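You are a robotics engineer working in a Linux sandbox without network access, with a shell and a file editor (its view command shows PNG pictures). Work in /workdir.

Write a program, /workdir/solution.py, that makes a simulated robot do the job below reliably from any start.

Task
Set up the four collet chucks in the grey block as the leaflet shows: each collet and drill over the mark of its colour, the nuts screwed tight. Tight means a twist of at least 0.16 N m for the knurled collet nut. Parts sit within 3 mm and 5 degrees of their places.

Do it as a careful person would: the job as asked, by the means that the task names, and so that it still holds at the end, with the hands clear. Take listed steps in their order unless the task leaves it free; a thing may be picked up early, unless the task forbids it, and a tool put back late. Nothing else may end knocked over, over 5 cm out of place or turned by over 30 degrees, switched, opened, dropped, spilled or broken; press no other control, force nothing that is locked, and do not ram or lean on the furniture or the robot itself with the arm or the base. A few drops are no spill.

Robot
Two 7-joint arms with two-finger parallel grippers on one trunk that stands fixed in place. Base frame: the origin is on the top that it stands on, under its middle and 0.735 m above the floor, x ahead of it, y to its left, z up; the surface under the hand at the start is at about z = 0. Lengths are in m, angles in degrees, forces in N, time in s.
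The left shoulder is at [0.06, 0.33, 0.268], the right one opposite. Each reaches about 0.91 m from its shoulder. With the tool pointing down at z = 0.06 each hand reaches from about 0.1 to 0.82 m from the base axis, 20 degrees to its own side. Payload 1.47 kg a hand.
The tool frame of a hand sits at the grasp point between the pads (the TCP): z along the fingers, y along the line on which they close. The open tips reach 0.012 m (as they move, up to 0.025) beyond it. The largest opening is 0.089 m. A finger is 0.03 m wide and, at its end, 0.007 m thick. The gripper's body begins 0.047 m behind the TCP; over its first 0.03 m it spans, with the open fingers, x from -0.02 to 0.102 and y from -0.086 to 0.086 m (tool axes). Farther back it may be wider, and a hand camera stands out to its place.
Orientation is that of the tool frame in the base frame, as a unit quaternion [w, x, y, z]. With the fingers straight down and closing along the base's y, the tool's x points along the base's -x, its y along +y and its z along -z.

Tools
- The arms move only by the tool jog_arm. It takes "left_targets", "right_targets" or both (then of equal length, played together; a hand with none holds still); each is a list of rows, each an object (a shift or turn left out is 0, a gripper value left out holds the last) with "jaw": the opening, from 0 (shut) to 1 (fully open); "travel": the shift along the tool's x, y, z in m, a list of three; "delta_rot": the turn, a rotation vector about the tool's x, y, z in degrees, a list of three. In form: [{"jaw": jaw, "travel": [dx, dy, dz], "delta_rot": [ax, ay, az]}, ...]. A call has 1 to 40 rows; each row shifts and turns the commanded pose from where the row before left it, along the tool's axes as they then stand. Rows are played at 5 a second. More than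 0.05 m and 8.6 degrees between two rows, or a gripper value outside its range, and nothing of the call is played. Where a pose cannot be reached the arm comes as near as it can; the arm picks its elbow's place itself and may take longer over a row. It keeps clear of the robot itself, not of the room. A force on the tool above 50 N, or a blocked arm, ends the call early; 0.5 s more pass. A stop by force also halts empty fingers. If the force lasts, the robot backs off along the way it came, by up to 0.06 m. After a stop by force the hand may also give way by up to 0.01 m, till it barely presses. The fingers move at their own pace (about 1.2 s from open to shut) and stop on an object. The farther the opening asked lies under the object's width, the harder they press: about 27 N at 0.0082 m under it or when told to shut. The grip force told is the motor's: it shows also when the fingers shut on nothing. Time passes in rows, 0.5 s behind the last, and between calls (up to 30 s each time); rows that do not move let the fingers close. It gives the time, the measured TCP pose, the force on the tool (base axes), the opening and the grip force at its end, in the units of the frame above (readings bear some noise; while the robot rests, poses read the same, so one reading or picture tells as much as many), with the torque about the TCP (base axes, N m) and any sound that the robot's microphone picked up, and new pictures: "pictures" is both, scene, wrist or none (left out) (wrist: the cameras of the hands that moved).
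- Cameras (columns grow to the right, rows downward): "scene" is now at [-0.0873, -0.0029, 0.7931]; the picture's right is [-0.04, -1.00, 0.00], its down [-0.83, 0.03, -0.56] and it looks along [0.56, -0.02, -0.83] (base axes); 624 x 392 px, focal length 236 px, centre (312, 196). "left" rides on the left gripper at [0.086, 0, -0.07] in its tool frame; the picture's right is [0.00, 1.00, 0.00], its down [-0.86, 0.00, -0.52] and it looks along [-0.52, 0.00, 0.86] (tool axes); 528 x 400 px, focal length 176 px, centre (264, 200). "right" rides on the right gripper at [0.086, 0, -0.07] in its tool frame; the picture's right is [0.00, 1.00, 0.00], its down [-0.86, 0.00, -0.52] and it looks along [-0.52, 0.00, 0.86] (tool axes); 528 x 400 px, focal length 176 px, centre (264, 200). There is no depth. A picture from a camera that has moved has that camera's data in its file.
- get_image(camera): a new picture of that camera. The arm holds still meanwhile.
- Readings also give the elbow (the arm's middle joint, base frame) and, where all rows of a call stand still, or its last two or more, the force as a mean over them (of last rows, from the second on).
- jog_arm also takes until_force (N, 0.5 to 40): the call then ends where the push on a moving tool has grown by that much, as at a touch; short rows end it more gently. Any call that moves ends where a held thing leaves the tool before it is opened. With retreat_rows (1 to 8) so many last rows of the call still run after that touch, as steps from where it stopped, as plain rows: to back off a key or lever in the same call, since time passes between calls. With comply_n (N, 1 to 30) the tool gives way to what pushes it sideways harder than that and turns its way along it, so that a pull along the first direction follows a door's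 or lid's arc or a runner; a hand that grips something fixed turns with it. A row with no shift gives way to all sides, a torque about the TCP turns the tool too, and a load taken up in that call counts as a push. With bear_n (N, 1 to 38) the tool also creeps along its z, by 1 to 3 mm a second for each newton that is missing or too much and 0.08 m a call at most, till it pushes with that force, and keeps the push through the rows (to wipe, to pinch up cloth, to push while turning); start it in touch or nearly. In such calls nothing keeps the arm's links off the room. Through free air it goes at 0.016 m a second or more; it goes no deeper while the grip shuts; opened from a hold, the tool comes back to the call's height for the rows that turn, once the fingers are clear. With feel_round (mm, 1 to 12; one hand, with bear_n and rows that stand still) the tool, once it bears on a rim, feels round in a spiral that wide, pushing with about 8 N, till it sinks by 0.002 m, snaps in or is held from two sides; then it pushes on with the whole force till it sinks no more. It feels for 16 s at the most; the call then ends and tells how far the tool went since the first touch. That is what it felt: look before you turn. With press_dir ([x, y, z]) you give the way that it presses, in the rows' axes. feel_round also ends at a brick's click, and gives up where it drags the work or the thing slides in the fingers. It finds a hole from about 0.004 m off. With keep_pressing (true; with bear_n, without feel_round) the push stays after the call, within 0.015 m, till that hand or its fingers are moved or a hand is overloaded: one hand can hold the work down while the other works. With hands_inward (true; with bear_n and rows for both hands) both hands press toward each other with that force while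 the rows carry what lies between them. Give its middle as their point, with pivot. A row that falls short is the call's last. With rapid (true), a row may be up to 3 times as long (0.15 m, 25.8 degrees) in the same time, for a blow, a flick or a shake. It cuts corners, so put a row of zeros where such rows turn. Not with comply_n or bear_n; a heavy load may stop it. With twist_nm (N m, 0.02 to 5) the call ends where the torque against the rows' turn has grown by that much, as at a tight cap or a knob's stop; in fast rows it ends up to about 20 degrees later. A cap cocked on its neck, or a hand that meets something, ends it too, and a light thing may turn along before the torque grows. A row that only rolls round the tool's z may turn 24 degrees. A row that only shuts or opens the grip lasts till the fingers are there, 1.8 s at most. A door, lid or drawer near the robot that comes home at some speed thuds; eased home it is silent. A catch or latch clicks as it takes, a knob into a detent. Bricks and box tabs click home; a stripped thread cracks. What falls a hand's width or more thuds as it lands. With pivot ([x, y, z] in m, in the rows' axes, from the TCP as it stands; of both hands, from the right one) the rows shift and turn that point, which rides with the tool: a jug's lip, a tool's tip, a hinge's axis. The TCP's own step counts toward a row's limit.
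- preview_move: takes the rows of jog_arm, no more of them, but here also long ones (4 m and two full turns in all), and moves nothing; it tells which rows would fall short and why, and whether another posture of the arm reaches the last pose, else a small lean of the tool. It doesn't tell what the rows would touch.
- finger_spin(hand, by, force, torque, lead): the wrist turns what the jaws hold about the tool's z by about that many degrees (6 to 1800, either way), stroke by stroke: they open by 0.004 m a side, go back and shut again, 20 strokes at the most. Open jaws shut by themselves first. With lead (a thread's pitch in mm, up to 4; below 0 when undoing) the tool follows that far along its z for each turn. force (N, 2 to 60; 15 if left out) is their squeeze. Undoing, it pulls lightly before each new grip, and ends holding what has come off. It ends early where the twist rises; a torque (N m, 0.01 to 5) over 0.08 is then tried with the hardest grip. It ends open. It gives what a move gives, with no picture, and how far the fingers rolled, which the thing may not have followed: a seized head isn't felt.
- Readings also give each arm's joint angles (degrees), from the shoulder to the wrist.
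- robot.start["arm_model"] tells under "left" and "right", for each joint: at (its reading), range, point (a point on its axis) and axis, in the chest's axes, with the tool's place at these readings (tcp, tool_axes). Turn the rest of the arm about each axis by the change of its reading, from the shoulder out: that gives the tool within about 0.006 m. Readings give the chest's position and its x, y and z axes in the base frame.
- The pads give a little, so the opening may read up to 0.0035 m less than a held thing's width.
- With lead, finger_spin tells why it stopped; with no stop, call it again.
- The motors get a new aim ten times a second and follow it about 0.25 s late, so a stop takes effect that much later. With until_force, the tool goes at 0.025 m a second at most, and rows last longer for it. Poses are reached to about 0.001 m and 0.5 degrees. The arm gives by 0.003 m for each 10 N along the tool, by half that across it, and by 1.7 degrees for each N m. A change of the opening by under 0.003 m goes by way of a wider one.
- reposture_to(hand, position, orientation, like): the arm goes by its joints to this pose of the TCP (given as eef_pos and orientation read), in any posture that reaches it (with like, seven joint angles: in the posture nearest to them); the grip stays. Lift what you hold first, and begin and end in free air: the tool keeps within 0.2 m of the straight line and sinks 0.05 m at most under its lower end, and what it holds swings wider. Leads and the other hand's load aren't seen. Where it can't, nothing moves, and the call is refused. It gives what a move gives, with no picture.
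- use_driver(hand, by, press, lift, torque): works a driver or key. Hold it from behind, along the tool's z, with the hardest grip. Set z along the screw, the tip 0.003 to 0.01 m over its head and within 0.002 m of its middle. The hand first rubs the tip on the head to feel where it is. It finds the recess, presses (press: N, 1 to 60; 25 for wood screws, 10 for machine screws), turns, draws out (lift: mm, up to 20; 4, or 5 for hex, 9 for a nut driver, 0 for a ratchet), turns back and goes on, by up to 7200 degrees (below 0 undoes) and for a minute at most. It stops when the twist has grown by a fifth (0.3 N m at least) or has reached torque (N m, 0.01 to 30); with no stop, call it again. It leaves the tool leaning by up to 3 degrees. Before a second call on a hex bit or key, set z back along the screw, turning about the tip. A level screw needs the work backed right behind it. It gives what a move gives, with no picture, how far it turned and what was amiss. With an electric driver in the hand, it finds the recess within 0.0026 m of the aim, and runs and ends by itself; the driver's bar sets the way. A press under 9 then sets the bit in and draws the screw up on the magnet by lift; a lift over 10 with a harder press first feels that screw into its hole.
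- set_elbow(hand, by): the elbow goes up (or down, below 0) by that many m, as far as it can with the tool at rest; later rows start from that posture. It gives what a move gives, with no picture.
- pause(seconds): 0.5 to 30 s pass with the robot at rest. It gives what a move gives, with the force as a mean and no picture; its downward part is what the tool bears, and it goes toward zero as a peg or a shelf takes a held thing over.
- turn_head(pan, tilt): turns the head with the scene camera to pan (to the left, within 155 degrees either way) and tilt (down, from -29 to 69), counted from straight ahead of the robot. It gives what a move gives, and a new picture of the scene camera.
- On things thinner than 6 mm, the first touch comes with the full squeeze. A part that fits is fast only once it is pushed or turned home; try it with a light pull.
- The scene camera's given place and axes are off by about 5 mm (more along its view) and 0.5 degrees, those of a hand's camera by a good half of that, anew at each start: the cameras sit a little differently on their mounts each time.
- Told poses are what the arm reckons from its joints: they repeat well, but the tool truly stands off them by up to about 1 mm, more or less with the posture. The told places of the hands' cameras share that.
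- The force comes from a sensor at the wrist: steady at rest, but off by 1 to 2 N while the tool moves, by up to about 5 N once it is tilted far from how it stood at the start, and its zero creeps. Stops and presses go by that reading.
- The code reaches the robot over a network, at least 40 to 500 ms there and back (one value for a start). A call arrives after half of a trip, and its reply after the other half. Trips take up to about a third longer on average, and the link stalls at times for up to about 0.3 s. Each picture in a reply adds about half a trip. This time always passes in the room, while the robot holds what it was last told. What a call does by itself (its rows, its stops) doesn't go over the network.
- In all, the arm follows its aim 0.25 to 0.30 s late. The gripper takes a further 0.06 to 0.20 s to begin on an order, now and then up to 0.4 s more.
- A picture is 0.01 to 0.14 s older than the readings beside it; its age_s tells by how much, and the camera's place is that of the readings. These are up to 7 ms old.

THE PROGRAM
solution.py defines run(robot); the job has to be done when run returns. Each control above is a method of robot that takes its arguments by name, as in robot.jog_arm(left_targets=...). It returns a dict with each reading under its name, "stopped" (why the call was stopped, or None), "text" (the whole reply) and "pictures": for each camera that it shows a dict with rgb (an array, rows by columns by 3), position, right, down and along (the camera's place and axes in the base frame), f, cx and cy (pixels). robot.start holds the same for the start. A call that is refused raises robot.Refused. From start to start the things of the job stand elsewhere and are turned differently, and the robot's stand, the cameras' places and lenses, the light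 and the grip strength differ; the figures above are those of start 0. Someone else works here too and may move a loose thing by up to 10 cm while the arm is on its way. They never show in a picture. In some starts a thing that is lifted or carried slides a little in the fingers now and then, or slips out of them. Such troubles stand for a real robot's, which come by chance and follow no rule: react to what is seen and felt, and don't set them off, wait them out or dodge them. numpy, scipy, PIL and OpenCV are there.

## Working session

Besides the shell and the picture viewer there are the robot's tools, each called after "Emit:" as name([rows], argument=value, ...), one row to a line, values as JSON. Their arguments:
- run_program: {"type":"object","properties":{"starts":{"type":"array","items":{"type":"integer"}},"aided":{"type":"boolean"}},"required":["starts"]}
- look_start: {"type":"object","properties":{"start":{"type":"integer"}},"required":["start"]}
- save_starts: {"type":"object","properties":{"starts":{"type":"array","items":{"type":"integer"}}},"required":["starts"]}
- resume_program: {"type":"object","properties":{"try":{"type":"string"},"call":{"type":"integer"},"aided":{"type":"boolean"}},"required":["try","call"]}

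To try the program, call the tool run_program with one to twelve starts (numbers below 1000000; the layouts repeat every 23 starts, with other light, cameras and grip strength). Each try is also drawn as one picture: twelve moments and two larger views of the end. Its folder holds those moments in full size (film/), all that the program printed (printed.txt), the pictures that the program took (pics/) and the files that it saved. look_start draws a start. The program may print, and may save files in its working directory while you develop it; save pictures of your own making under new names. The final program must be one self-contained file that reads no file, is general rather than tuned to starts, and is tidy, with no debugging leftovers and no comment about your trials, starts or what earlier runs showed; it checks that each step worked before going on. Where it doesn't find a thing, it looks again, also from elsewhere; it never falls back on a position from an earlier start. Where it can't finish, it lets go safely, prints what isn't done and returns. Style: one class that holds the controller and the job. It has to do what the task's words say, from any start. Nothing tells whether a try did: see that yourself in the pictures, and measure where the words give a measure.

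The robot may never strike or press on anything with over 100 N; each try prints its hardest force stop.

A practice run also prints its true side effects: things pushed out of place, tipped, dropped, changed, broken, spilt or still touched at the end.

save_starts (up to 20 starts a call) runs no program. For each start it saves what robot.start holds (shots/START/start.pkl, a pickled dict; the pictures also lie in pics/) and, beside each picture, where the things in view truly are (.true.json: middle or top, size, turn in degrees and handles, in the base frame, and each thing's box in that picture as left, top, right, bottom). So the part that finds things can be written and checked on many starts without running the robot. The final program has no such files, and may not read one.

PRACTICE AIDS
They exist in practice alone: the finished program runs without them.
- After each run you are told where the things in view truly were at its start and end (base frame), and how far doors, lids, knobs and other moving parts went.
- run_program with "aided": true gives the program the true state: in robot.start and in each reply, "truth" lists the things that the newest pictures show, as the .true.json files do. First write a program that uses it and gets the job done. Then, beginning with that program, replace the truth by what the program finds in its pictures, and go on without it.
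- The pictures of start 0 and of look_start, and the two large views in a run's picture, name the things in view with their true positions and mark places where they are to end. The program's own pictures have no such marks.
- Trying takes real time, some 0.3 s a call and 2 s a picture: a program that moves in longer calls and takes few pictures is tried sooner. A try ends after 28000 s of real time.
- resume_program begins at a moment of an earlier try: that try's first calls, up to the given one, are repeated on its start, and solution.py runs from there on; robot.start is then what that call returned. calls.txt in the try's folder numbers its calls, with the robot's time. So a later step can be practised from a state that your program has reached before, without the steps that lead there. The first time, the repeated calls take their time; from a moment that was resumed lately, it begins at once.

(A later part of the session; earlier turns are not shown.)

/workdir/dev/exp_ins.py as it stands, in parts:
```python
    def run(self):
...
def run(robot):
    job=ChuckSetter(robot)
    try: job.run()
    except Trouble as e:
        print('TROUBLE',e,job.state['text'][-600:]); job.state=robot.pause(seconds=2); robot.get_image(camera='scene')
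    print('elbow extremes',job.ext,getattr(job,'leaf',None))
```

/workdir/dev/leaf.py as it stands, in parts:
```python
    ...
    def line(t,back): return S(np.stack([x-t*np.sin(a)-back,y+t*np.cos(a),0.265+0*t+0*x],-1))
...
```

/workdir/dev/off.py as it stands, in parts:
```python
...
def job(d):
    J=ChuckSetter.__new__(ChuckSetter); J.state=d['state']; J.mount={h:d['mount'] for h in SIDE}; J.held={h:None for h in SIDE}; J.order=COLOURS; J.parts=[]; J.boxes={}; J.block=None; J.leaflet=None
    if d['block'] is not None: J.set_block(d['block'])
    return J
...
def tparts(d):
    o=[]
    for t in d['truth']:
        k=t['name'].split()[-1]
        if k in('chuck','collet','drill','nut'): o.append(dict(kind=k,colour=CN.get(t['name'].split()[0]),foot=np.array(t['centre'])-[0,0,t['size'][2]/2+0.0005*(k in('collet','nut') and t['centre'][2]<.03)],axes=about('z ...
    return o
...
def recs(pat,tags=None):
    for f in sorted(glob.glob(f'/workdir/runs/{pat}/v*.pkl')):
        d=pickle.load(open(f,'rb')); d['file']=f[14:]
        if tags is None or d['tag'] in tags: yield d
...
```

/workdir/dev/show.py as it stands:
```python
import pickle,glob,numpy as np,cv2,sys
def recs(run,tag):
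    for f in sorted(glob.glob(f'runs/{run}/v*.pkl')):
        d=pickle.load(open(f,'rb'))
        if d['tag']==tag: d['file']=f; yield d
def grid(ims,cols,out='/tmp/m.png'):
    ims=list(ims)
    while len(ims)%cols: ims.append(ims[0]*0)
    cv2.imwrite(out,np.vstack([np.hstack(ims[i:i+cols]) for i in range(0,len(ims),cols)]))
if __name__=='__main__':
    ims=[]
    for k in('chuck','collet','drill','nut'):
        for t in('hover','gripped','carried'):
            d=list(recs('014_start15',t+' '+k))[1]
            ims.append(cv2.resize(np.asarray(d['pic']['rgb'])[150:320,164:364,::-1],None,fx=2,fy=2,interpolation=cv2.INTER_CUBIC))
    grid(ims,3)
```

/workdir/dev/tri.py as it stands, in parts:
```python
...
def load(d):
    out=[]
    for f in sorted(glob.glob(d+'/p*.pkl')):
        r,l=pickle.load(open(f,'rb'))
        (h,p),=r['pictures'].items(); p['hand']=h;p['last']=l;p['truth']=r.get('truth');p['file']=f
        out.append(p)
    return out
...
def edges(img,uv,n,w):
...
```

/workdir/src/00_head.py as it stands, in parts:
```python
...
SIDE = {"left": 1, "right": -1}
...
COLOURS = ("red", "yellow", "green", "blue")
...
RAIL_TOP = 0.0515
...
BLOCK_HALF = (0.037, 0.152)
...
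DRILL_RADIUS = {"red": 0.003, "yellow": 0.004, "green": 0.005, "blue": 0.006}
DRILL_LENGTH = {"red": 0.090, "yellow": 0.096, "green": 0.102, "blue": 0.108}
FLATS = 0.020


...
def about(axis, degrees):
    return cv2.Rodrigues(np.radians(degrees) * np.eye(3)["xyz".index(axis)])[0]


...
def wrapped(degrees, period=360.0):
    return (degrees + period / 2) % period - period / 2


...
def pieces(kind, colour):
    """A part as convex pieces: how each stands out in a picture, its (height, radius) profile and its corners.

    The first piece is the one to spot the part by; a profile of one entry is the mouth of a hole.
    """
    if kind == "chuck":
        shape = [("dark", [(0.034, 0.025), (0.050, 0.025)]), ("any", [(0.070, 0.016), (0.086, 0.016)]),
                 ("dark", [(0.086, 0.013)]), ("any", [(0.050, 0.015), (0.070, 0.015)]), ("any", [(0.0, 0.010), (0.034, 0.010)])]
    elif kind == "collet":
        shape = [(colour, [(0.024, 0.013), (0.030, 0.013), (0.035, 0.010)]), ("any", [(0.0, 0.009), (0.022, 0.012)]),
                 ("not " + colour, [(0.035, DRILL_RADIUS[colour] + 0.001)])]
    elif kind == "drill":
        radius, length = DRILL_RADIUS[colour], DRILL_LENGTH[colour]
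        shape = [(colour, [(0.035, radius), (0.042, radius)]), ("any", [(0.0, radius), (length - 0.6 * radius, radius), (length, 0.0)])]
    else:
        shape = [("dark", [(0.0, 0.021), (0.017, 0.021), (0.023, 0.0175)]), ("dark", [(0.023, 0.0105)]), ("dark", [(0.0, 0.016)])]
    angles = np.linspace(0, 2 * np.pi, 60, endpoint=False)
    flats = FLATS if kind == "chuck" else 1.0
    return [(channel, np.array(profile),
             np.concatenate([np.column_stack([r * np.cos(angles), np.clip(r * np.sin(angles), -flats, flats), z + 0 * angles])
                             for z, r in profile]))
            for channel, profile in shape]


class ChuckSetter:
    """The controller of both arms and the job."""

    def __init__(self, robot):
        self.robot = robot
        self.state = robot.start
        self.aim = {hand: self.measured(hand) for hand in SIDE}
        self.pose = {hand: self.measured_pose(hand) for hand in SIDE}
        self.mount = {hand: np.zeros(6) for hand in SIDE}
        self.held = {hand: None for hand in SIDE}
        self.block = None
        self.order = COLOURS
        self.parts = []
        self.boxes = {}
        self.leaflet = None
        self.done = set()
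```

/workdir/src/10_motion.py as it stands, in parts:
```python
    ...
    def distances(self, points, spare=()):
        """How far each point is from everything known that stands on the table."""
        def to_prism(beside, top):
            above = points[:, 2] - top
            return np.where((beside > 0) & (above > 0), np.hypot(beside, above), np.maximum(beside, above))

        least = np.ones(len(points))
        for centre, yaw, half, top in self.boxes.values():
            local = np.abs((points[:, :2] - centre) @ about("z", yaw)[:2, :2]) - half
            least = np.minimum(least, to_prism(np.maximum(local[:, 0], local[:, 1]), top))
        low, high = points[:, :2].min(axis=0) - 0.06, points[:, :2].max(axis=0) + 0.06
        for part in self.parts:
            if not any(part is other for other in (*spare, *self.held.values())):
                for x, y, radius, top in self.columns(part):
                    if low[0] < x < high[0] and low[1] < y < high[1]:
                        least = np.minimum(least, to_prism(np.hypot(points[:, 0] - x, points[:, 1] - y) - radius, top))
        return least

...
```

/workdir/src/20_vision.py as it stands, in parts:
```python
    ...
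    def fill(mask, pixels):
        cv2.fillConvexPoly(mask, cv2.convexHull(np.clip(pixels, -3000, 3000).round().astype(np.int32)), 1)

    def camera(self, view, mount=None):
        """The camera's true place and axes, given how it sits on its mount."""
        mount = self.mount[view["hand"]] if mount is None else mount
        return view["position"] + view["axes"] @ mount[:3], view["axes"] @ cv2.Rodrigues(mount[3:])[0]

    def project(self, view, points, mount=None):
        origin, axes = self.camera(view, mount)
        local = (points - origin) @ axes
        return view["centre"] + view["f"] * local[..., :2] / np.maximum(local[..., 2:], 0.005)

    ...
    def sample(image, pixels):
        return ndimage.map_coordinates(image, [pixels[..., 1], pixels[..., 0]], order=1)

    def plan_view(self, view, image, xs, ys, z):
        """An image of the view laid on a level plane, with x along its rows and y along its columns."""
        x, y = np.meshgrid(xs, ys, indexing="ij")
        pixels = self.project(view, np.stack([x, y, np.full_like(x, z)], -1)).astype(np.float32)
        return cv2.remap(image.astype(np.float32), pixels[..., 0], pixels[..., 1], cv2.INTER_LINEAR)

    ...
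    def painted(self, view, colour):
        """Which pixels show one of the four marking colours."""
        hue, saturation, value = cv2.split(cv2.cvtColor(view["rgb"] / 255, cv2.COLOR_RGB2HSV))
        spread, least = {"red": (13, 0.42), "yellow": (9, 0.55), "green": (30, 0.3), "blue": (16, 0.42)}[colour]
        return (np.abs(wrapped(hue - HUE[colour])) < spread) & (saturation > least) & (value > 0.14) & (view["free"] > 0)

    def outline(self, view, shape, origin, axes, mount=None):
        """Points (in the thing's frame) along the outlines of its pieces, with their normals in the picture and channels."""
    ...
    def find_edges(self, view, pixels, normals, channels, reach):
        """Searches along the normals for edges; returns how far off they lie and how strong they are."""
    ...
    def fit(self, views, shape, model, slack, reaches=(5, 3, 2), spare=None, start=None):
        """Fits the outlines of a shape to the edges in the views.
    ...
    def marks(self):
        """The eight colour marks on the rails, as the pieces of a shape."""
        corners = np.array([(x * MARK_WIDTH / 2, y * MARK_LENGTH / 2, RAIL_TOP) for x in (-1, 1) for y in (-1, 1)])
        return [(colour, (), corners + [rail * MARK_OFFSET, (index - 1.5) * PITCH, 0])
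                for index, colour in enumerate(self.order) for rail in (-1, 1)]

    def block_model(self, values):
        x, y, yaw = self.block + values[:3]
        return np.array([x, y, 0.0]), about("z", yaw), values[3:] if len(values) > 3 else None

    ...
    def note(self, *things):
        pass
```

View /tmp/m.png

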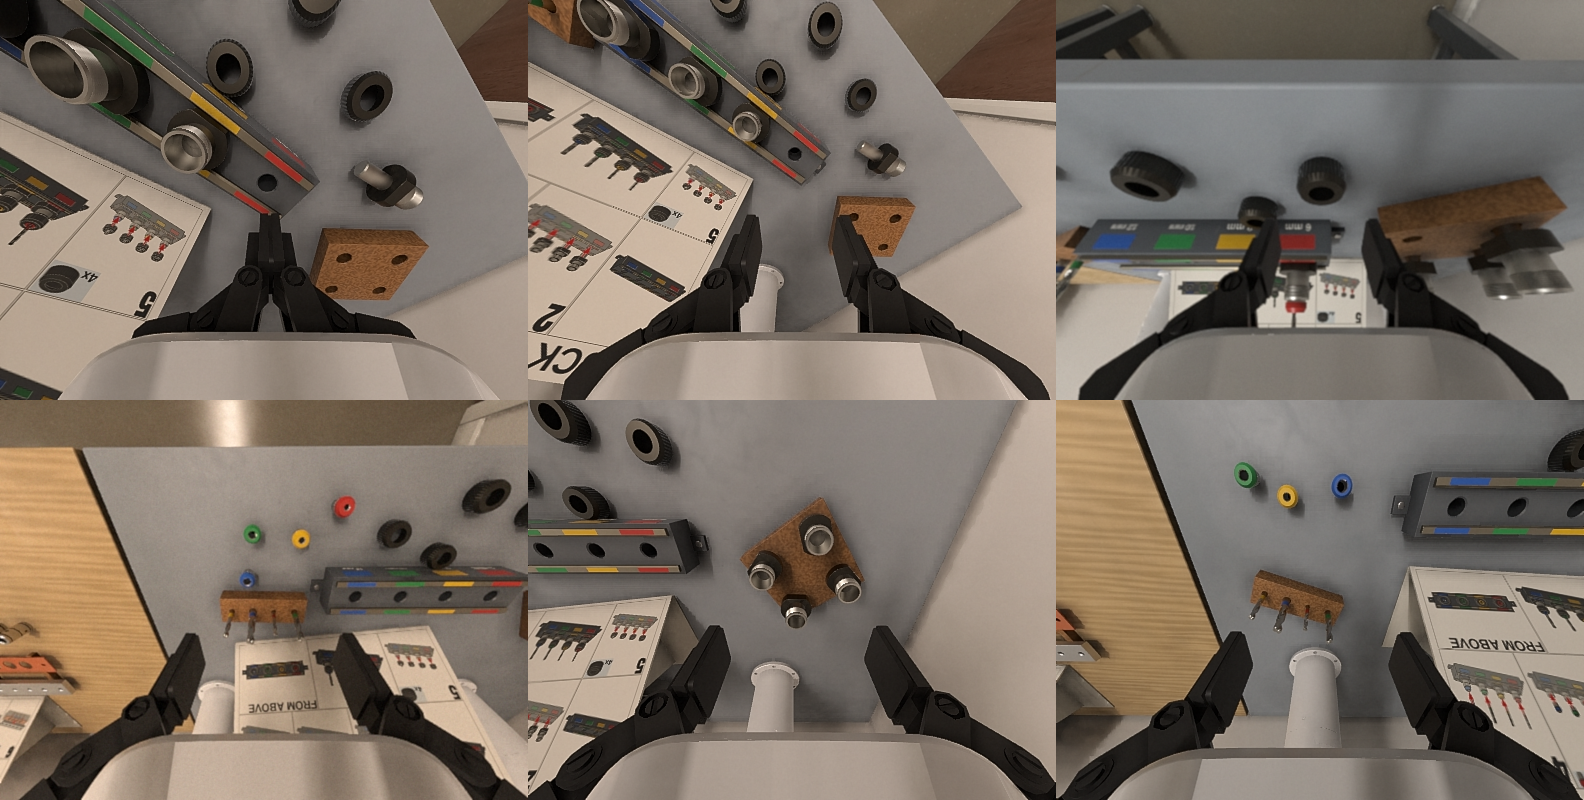

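```bash
cd /workdir && python - <<'E'
p='src/00_head.py'; s=open(p).read()
a=s.index('    if kind == "chuck":\n        shape'); b=s.index("    angles = np.linspace")
s=s[:a]+'''    if kind == "chuck":
        shape = [("dark", [(0.040, 0.0245), (0.056, 0.0245)]), ("any", [(0.0714, 0.0158), (0.085, 0.0158), (0.086, 0.0148)]),
                 ("dark", [(0.086, 0.0127)]), ("any", [(0.056, 0.0148), (0.0714, 0.0148)]), ("any", [(0.0, 0.01), (0.040, 0.01)])]
    elif kind == "collet":
        shape = [(colour, [(0.0234, 0.0126), (0.0297, 0.0126), (0.035, 0.0096)]), ("any", [(0.0, 0.0095), (0.022, 0.0113)]),
                 ("not " + colour, [(0.035, DRILL_RADIUS[colour] + 0.001)])]
    elif kind == "drill":
        radius, length = DRILL_RADIUS[colour] - 0.0002, DRILL_LENGTH[colour] - 0.0005
        shape = [(colour, [(0.0376, radius), (0.0448, radius)]),
                 ("any", [(0.0, radius), (length - 0.6 * radius, radius), (length, 0.0)])]
    else:
        shape = [("dark", [(0.0, 0.0197), (0.001, 0.0206), (0.0175, 0.0206), (0.023, 0.0177)]),
                 ("dark", [(0.023, 0.0106)]), ("dark", [(0.0, 0.0165)])]
'''+s[b:]
s=s.replace("FLATS = 0.020\n",'''FLATS = 0.0196
# The ways in which a part rests: its axis' angle from the vertical and the height of its foot.
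RESTS = {"chuck": [(0, 0.005), (90, 0.020), (180, 0.086)], "collet": [(0, 0.0), (81, 0.0092), (180, 0.035)],
         "drill": [(0, 0.005), (90, 0.0045)], "nut": [(0, 0.0), (90, 0.021), (180, 0.023)]}
HOLDER_TOP = 0.033
LEAFLET_HALF_WIDTH, LEAFLET_DEPTH, LEAFLET_TOP = 0.21, 0.148, 0.265
WORK_HALF_WIDTH = 0.47
''')
s=s.replace('''class ChuckSetter:''','''def shape_of(part):
    return pieces(part["kind"], part["colour"])


def along_part(part, height):
    return part["foot"] + height * part["axes"][:, 2]


def eye_catcher(part):
    """The middle of the piece that a part is spotted by."""
    return along_part(part, shape_of(part)[0][1][[0, -1], 0].mean())


def upright(part):
    return part["axes"][2, 2] > 0.95


class ChuckSetter:''')
open(p,'w').write(s)

p='src/10_motion.py'; s=open(p).read()
s=s.replace('''        least = np.ones(len(points))
''','''        least = np.ones(len(points))
        if self.leaflet is not None:
            ahead, aside, above = ((points - self.leaflet[0]) @ self.leaflet[1]).T
            before = (ahead * LEAFLET_TOP + above * LEAFLET_DEPTH) / np.hypot(LEAFLET_TOP, LEAFLET_DEPTH)
            least = np.max([before, np.abs(aside) - LEAFLET_HALF_WIDTH, above], axis=0)
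''')
open(p,'w').write(s)
E
cat > src/30_find.py <<'E'

    # ------------------------------------------------------------------ the other things

    def find_leaflet(self):
        """Finds the top edge of the leaflet's stand, which the scene camera sees as a white line."""
        picture = self.robot.get_image(camera="scene")["pictures"]["scene"]
        whiteness = np.log(np.asarray(picture["rgb"], np.float32).min(axis=2) + 10)
        axes = np.array([picture["right"], picture["down"], picture["along"]]).T
        grid = np.meshgrid(np.arange(0.04, 0.26, 0.003), np.arange(-0.15, 0.15, 0.006), np.radians(np.arange(-20, 20, 0.8)))
        x, y, yaw = (line.reshape(-1, 1) for line in grid)

        def contrast(along):
            sides = []
            for back in (0.0, 0.008):
                points = np.stack(np.broadcast_arrays(x - back - along * np.sin(yaw), y + along * np.cos(yaw), LEAFLET_TOP), -1)
                local = (points - picture["position"]) @ axes
                sides.append(self.sample(whiteness, [picture["cx"], picture["cy"]] + picture["f"] * local[..., :2] / local[..., 2:]))
            return np.clip(sides[0] - sides[1], -0.03, 0.25).sum(axis=1)

        score = (contrast(LEAFLET_HALF_WIDTH * np.linspace(-0.98, 0.98, 23))
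                 - contrast(LEAFLET_HALF_WIDTH * np.array([-1.12, -1.05, 1.05, 1.12])))
        best = score.argmax()
        if score[best] > 3.5:
            self.leaflet = np.array([x[best, 0], y[best, 0], LEAFLET_TOP]), about("z", np.degrees(yaw[best, 0]))

    def unexplained(self, view, with_block=True):
        """Which pixels show neither the gripper nor the block, the leaflet or a known part."""
        solids = [part["foot"] + corners @ part["axes"].T for part in self.parts for _, _, corners in shape_of(part)]
        origin, axes, _ = self.block_model(np.zeros(3))
        body = np.array(list(itertools.product((-1, 1), (-1, 1), (0, 1)))) * [*BLOCK_HALF, RAIL_TOP]
        solids += [origin + corners @ axes.T for corners in ([body] if with_block else [mark[2] for mark in self.marks()])]
        if self.leaflet is not None:
            face = [(t * LEAFLET_DEPTH, side * LEAFLET_HALF_WIDTH, -t * LEAFLET_TOP) for t in (0, 0.97) for side in (-1, 1)]
            solids.append(self.leaflet[0] + np.array(face) @ self.leaflet[1].T)
        known = np.zeros(view["free"].shape, np.uint8)
        eye, looks = self.camera(view)
        for corners in solids:
            if len(corners) <= 8:
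                corners = np.concatenate([np.linspace(a, b, 20) for a, b in itertools.combinations(corners, 2)])
            corners = corners[(corners - eye) @ looks[:, 2] > 0.02]
            if len(corners):
                self.fill(known, self.project(view, corners))
        return view["free"] * (1 - cv2.dilate(known, np.ones((3, 3), np.uint8)))

    def plan_grid(self, cell):
        return np.arange(0.14, 0.72, cell), self.block[1] + np.arange(-WORK_HALF_WIDTH - 0.03, WORK_HALF_WIDTH + 0.03, cell)

    def darkness(self, view):
        """How surely each pixel shows black steel rather than the table, a shadow or wood."""
        grey, grid = view["rgb"].max(axis=2), self.plan_grid(0.01)
        table = self.plan_view(view, grey, *grid, 0.0)[self.plan_view(view, self.unexplained(view), *grid, 0.0) > 0.99]
        level = np.median(table) if table.size else np.median(grey)
        tint = grey - view["rgb"].min(axis=2)
        return np.clip((0.62 - grey / level) / 0.17, 0, 1) * np.clip((0.3 - tint / level) / 0.12, 0, 1)

    def find_holders(self, views):
        """Finds the wooden holders of the chucks and the drills; returns them as boxes."""
        cell = 0.002
        xs, ys = self.plan_grid(cell)
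        wood, sights = 0.0, 0.0
        for view in views:
            hue, saturation, _ = cv2.split(cv2.cvtColor(view["rgb"] / 255, cv2.COLOR_RGB2HSV))
            weight = self.plan_view(view, self.unexplained(view), xs, ys, HOLDER_TOP) * self.nearness(view, xs, ys)
            wood += weight * self.plan_view(view, (np.abs(hue - 24) < 12) & (saturation > 0.35), xs, ys, HOLDER_TOP)
            sights += weight
        wood = ndimage.binary_opening(wood > 0.6 * sights + 0.02, iterations=2)
        labels, count = ndimage.label(ndimage.binary_dilation(wood, iterations=4))
        holders = []
        for label in range(1, count + 1):
            (i, j), size, yaw = cv2.minAreaRect(np.argwhere(wood & (labels == label)).astype(np.float32))
            half = (np.array(size) + 1) * cell / 2
            if half.min() > 0.012 and 0.05 < half.max() < 0.11:
                holders.append((np.array([xs[0] + i * cell, ys[0] + j * cell]), yaw, half, HOLDER_TOP))
                self.boxes["drill stand" if half.min() < 0.04 else "chuck board"] = holders[-1]
        return holders

    def nearness(self, view, xs, ys):
        """A weight for the places of a plan that falls with their distance from the camera."""
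        x, y, z = self.camera(view)[0]
        return (0.3 ** 2 / ((xs[:, None] - x) ** 2 + (ys - y) ** 2 + z ** 2)) ** 2

    def blobs(self, views, maps, z, radius, most):
        """The places on a level at which the views' maps agree on a blob of a radius, with the views that see each."""
        cell = 0.0015
        xs, ys = self.plan_grid(cell)
        weights = [self.plan_view(view, free, xs, ys, z) * self.nearness(view, xs, ys) for view, (_, free) in zip(views, maps)]
        total = sum(weight * self.plan_view(view, image, xs, ys, z) for weight, view, (image, _) in zip(weights, views, maps))
        plan = (total / (sum(weights) + 0.15)).astype(np.float32)
        sigma = 0.6 * radius / cell
        response = cv2.GaussianBlur(plan, (0, 0), sigma) - cv2.GaussianBlur(plan, (0, 0), 2.2 * sigma)
        peaks = np.argwhere((response == ndimage.maximum_filter(response, int(2 * radius / cell) + 1)) & (response > 0.07))
        found = []
        for i, j in sorted(peaks, key=lambda peak: -response[tuple(peak)])[:most]:
            ranked = sorted(zip(weights, views), key=lambda pair: -pair[0][i, j])
            seeing = [view for weight, view in ranked[:3] if weight[i, j] > 0.25]
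            if len(seeing) > 1:
                found.append((np.array([xs[i], ys[j], z]), seeing))
        return found

    def likeness(self, views, part):
        """A quick measure of how well a part's outline lies on edges."""
        scores = [np.zeros(1)]
        for view in views:
            at, normals, channels = self.outline(view, shape_of(part), part["foot"], part["axes"])
            offsets, strength = self.find_edges(view, self.project(view, part["foot"] + at @ part["axes"].T), normals, channels, 3)
            scores.append(np.minimum(strength, 8) * np.exp(-offsets ** 2 / 4))
        return np.concatenate(scores).mean()

    def refine(self, views, part, reaches=(5, 3, 2), aside=0.01, up=0.0002, lean=0.1):
        """A resting part fitted to the views, with the share and number of its outline's points that were found."""
        pivot = eye_catcher(part)

        def model(values):
            turn = cv2.Rodrigues(np.radians(values[3:6]))[0]
            return pivot + values[:3] + turn @ (part["foot"] - pivot), turn @ part["axes"] @ about("z", values[6]), None

        lying = abs(part["axes"][2, 2]) < 0.95
        slack = [aside, aside, up, lean, lean, 20 if lying else 0.01, 20 if part["kind"] == "chuck" else 0.01]
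        values, share, count = self.fit(views, shape_of(part), model, slack, reaches, spare=[part])
        foot, axes, _ = model(values)
        return dict(part, foot=foot, axes=axes, share=share, count=count)

    def spot(self, views, kind, colour, wanted=1, rests=None, base=0.0):
        """Searches the views for parts that are not known yet, resting at the height base; the surest come first."""
        name, profile, _ = pieces(kind, colour)[0]
        maps = [(self.darkness(view) if name == "dark" else self.painted(view, name), self.unexplained(view, base < 0.04))
                for view in views]
        found = []
        for tilt, height in rests or RESTS[kind]:
            middle = profile[[0, -1], 0].mean()
            level = base + height + middle * np.cos(np.radians(tilt))
            headings = range(0, 360, 10) if tilt % 180 else range(0, 180, 15 if kind == "chuck" else 180)
            for centre, seeing in self.blobs(views, maps, level, max(profile[:, 1].max(), 0.004), wanted + 3):
                guesses = [{"kind": kind, "colour": colour, "axes": axes, "foot": centre - middle * axes[:, 2]}
                           for axes in (about("z", heading) @ about("x", tilt) for heading in headings)]
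                guesses.sort(key=lambda guess: -self.likeness(seeing, guess))
                slack = {"up": 0.005, "lean": 10} if base else {"up": 0.001, "lean": 1} if tilt % 180 else {}
                found += [self.refine(seeing, guess, **slack) for guess in guesses[:3]]
        parts = []
        for part in sorted(found, key=lambda part: -part["share"]):
            if all(np.linalg.norm(eye_catcher(part) - eye_catcher(other)) > 0.03 for other in parts):
                parts.append(part)
        self.note("spot", kind, colour, [(round(p["share"], 2), p["count"]) for p in parts])
        return [part for part in parts if part["share"] > 0.5 and part["count"] > 30][:wanted]
E
cat > /tmp/a.py <<'E'
exec(open('/workdir/dev/off.py').read())
for run in('012_start0','014_start7','014_start15','014_start8'):
    D=list(recs(run)); S=[d for d in D[:15]]; J=job(S[-1]); J.mount={h:[d for d in S if d['hand']==h][-1]['mount'] for h in SIDE}; J.note=lambda *a:print('   ',*a)
    class Rb:
        def get_image(s,camera): return pickle.load(open('shots/%s/start.pkl'%run.split('start')[1],'rb'))
    J.robot=Rb(); t=time.time(); J.find_leaflet(); print(run,J.leaflet[0]*1000,time.time()-t)
    V=[view(J,d) for d in S]; T={}
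    for d in S:
        for p in tparts(d): T[p['kind'],tuple(p['foot'])]=p
    t=time.time(); print([(c*1000,round(y),h*1000) for c,y,h,_ in J.find_holders(V)],time.time()-t)
    print({t['name']:(t['centre'][:2],t['yaw'],t['size']) for d in D[:40] for t in d['truth'] if t['name'].split()[-1] in('board','block')})
    for k,c,n in[('chuck',None,4),('nut',None,4)]+[(k,c,1) for k in('collet','drill') for c in COLOURS]:
        t=time.time(); J.note=lambda *a:None; P=J.spot(V,k,c,n,RESTS[k][:1]); J.parts+=P; o=[]
        for p in P:
            q=min([q for q in T.values() if q['kind']==k and q['colour']==c],key=lambda q:np.linalg.norm(q['foot']-p['foot']))
            o.append('%s%s %.2f'%(((p['foot']-q['foot'])[:2]*1000).round(1),round(wrapped(np.degrees(np.arctan2(p['axes'][1,0],p['axes'][0,0]))-q['yaw'],180),1) if k=='chuck' else '',p['share']))
        print(' ',k,c,*o,'%.1fs'%(time.time()-t))
E
python /tmp/a.py
```

```text
012_start0 [124.   0. 265.] 1.4407246112823486
[(array([372.96, 291.09]), 26, array([27.19, 84.68])), (array([ 442.8 , -253.37]), 24, array([72.89, 78.88]))] 0.3042795658111572
{'chuck board': ([0.442, -0.262], 114.0, [0.144, 0.14, 0.034]), 'drill block': ([0.369, 0.299], 116.0, [0.156, 0.052, 0.032])}
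  chuck None [ 0.5 -0.3]0.2 0.81 2.9s
  nut None [-0.7  0. ] 0.87 [ 0.2 -0.3] 0.75 1.1s
  collet red [0.3 0.3] 0.67 0.6s
  collet yellow [-0.1  0.2] 0.77 0.6s
  collet green 0.6s
  collet blue [-0.   0.6] 0.71 0.7s
  drill red 0.7s
  drill yellow [ 1.6 -0.6] 0.58 0.6s
  drill green 0.7s
  drill blue [ 1.6 -0.7] 0.56 0.7s
014_start7 [139.  30. 265.] 1.7811012268066406
[(array([ 383.37, -384.17]), 34, array([81.86, 76.34])), (array([378.  , 199.44]), 90, array([82., 31.]))] 0.3139615058898926
{'drill block': ([0.372, 0.206], 89.0, [0.156, 0.052, 0.032])}
  chuck None [ 0.8 -0.6]47.9 0.69 2.8s
  nut None [-0.   1.2] 0.81 [-0.4  0.9] 0.71 [0.7 0.1] 0.65 1.1s
  collet red [0.1 0.8] 0.84 0.5s
  collet yellow [-0.3  0.2] 0.91 0.5s
  collet green [-0.6  0.1] 0.75 0.5s
  collet blue [0.3 0.5] 0.59 0.7s
  drill red [0.9 0.6] 0.58 0.6s
  drill yellow [-1.6  1.1] 0.71 0.5s
  drill green 0.6s
  drill blue [1.3 0.2] 0.59 0.6s
014_start15 [127.  60. 265.] 1.5579214096069336
[(array([365.96, 192.54]), 82, array([80.73, 33.62])), (array([ 391.59, -347.53]), 69, array([83.16, 70.29])), (array([ 656.  , -242.43]), 90, array([107.,  63.]))] 0.28022146224975586
{'chuck board': ([0.387, -0.358], 69.0, [0.144, 0.14, 0.034])}
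  chuck None [-0.6 -0.4]-2.2 0.81 [0.2 0.1]-30.1 0.67 3.0s
  nut None [-1.5  1. ] 0.77 [-0.3  0.7] 0.75 [-1.2 -0.1] 0.61 1.2s
  collet red [-1.1  0.3] 0.81 0.5s
  collet yellow [-0.7  0.5] 0.92 0.5s
  collet green [-0.6  0.3] 0.91 0.6s
  collet blue [-0.6  0.2] 0.77 0.7s
  drill red 0.6s
  drill yellow [-1.1 -0.8] 0.72 0.6s
  drill green [-0.3  0.2] 0.55 0.6s
  drill blue [-0.3 -0. ] 0.52 0.6s
014_start8 [157. -48. 265.] 1.7834222316741943
[(array([277.6, 349.5]), 72, array([81.95, 43.37])), (array([ 477., -228.]), 9, array([51.08, 80.35]))] 0.31397366523742676
{'chuck board': ([0.496, -0.232], 98.0, [0.144, 0.14, 0.034]), 'drill block': ([0.259, 0.36], 71.0, [0.156, 0.052, 0.032])}
  chuck None 2.7s
  nut None [ 0.  -1.2] 0.90 [ 0.1 -0.4] 0.63 1.0s
  collet red [ 1.2 -0.8] 0.67 0.6s
  collet yellow [1.  0.6] 0.92 0.6s
  collet green [0.9 0.3] 0.94 0.7s
  collet blue [ 0.9 -0.2] 0.70 0.6s
  drill red [0.2 0.5] 0.82 0.6s
  drill yellow [0.4 0.2] 0.70 0.5s
  drill green [0.5 0.4] 0.71 0.6s
  drill blue [1.4 0.1] 0.77 0.5s
```

```bash
cd /workdir; ls; ls src dev runs; wc -l src/*; cat src/00_head.py
```

```text
dev
lay.py
pics
runs
shots
solution.py
src
src_v1
start0
dev:
aided_job.py
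base.py
cal0.pkl
dims.py
exp_drift.py
exp_ins.py
fk.py
leaf.py
mont.py
off.py
show.py
sweep.py
tri.py

runs:
002_start1
004_start0
005_start0
006_start0
007_start0
008_start0
009_start0
010_start0
011_start0
012_start0
013_start0
014_start14
014_start15
014_start7
014_start8
016_start0
017_start0

src:
00_head.py
10_motion.py
20_vision.py
30_find.py
  135 src/00_head.py
  251 src/10_motion.py
  234 src/20_vision.py
  144 src/30_find.py
  764 total
"""Sets up four collet chucks in their block: chucks, collets, drills, then the nuts, screwed tight.

A hand pose is [x, y, z, yaw, lean]: the point between the fingertips, the turn about the vertical
(180 puts the hand camera on the far side) and the lean about the line on which the fingers close.
"""
import functools
import itertools

import cv2
import numpy as np
from scipy import ndimage
from scipy.optimize import least_squares
from scipy.spatial.transform import Rotation

SIDE = {"left": 1, "right": -1}
OTHER = {"left": "right", "right": "left"}
UPPER_ARM, FOREARM = 0.2977, 0.3512
FULL_GAP = 0.0888
TIP = np.array([0.0, 0.0, 0.0245])
UP = np.array([0.0, 0.0, 1.0])

COLOURS = ("red", "yellow", "green", "blue")
HUE = {"red": 1.0, "yellow": 47.0, "green": 133.0, "blue": 220.0}
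CONTRAST = {"red": (1.0, -0.7, -0.3), "yellow": (0.5, 0.5, -1.0), "green": (-0.8, 1.0, -0.2),
            "blue": (-0.8, -0.2, 1.0), "dark": (-0.34, -0.33, -0.33)}
FAINTEST_EDGE = 2.5
SIGHT_LINE = np.geomspace(0.0005, 0.11, 22)

# Measures of the block, in its own frame: y runs along the row of holes.
PITCH = 0.075
RAIL_TOP = 0.0515
MARK_OFFSET, MARK_LENGTH, MARK_WIDTH = 0.02625, 0.044, 0.0065
BLOCK_HALF = (0.037, 0.152)

# Measures of the parts, from the foot up.
DRILL_RADIUS = {"red": 0.003, "yellow": 0.004, "green": 0.005, "blue": 0.006}
DRILL_LENGTH = {"red": 0.090, "yellow": 0.096, "green": 0.102, "blue": 0.108}
FLATS = 0.0196
# The ways in which a part rests: its axis' angle from the vertical and the height of its foot.
RESTS = {"chuck": [(0, 0.005), (90, 0.020), (180, 0.086)], "collet": [(0, 0.0), (81, 0.0092), (180, 0.035)],
         "drill": [(0, 0.005), (90, 0.0045)], "nut": [(0, 0.0), (90, 0.021), (180, 0.023)]}
HOLDER_TOP = 0.033
LEAFLET_HALF_WIDTH, LEAFLET_DEPTH, LEAFLET_TOP = 0.21, 0.148, 0.265
WORK_HALF_WIDTH = 0.47


class Trouble(Exception):
    """A step did not work out."""


def about(axis, degrees):
    return cv2.Rodrigues(np.radians(degrees) * np.eye(3)["xyz".index(axis)])[0]


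def tool_axes(yaw, lean):
    return about("z", yaw) @ np.diag([-1.0, 1.0, -1.0]) @ about("y", lean)


def wrapped(degrees, period=360.0):
    return (degrees + period / 2) % period - period / 2


def unit(vectors):
    return vectors / (np.linalg.norm(vectors, axis=-1, keepdims=True) + 1e-12)


def raised(pose, by):
    return np.add(pose, [0, 0, by, 0, 0])


def at_height(pose, z):
    return np.array([pose[0], pose[1], z, pose[3], pose[4]])


@functools.cache
def pieces(kind, colour):
    """A part as convex pieces: how each stands out in a picture, its (height, radius) profile and its corners.

    The first piece is the one to spot the part by; a profile of one entry is the mouth of a hole.
    """
    if kind == "chuck":
        shape = [("dark", [(0.040, 0.0245), (0.056, 0.0245)]), ("any", [(0.0714, 0.0158), (0.085, 0.0158), (0.086, 0.0148)]),
                 ("dark", [(0.086, 0.0127)]), ("any", [(0.056, 0.0148), (0.0714, 0.0148)]), ("any", [(0.0, 0.01), (0.040, 0.01)])]
    elif kind == "collet":
        shape = [(colour, [(0.0234, 0.0126), (0.0297, 0.0126), (0.035, 0.0096)]), ("any", [(0.0, 0.0095), (0.022, 0.0113)]),
                 ("not " + colour, [(0.035, DRILL_RADIUS[colour] + 0.001)])]
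    elif kind == "drill":
        radius, length = DRILL_RADIUS[colour] - 0.0002, DRILL_LENGTH[colour] - 0.0005
        shape = [(colour, [(0.0376, radius), (0.0448, radius)]),
                 ("any", [(0.0, radius), (length - 0.6 * radius, radius), (length, 0.0)])]
    else:
        shape = [("dark", [(0.0, 0.0197), (0.001, 0.0206), (0.0175, 0.0206), (0.023, 0.0177)]),
                 ("dark", [(0.023, 0.0106)]), ("dark", [(0.0, 0.0165)])]
    angles = np.linspace(0, 2 * np.pi, 60, endpoint=False)
    flats = FLATS if kind == "chuck" else 1.0
    return [(channel, np.array(profile),
             np.concatenate([np.column_stack([r * np.cos(angles), np.clip(r * np.sin(angles), -flats, flats), z + 0 * angles])
                             for z, r in profile]))
            for channel, profile in shape]


def shape_of(part):
    return pieces(part["kind"], part["colour"])


def along_part(part, height):
    return part["foot"] + height * part["axes"][:, 2]


def eye_catcher(part):
    """The middle of the piece that a part is spotted by."""
    return along_part(part, shape_of(part)[0][1][[0, -1], 0].mean())


def upright(part):
    return part["axes"][2, 2] > 0.95


class ChuckSetter:
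    """The controller of both arms and the job."""

    def __init__(self, robot):
        self.robot = robot
        self.state = robot.start
        self.aim = {hand: self.measured(hand) for hand in SIDE}
        self.pose = {hand: self.measured_pose(hand) for hand in SIDE}
        self.mount = {hand: np.zeros(6) for hand in SIDE}
        self.held = {hand: None for hand in SIDE}
        self.block = None
        self.order = COLOURS
        self.parts = []
        self.boxes = {}
        self.leaflet = None
        self.done = set()
```

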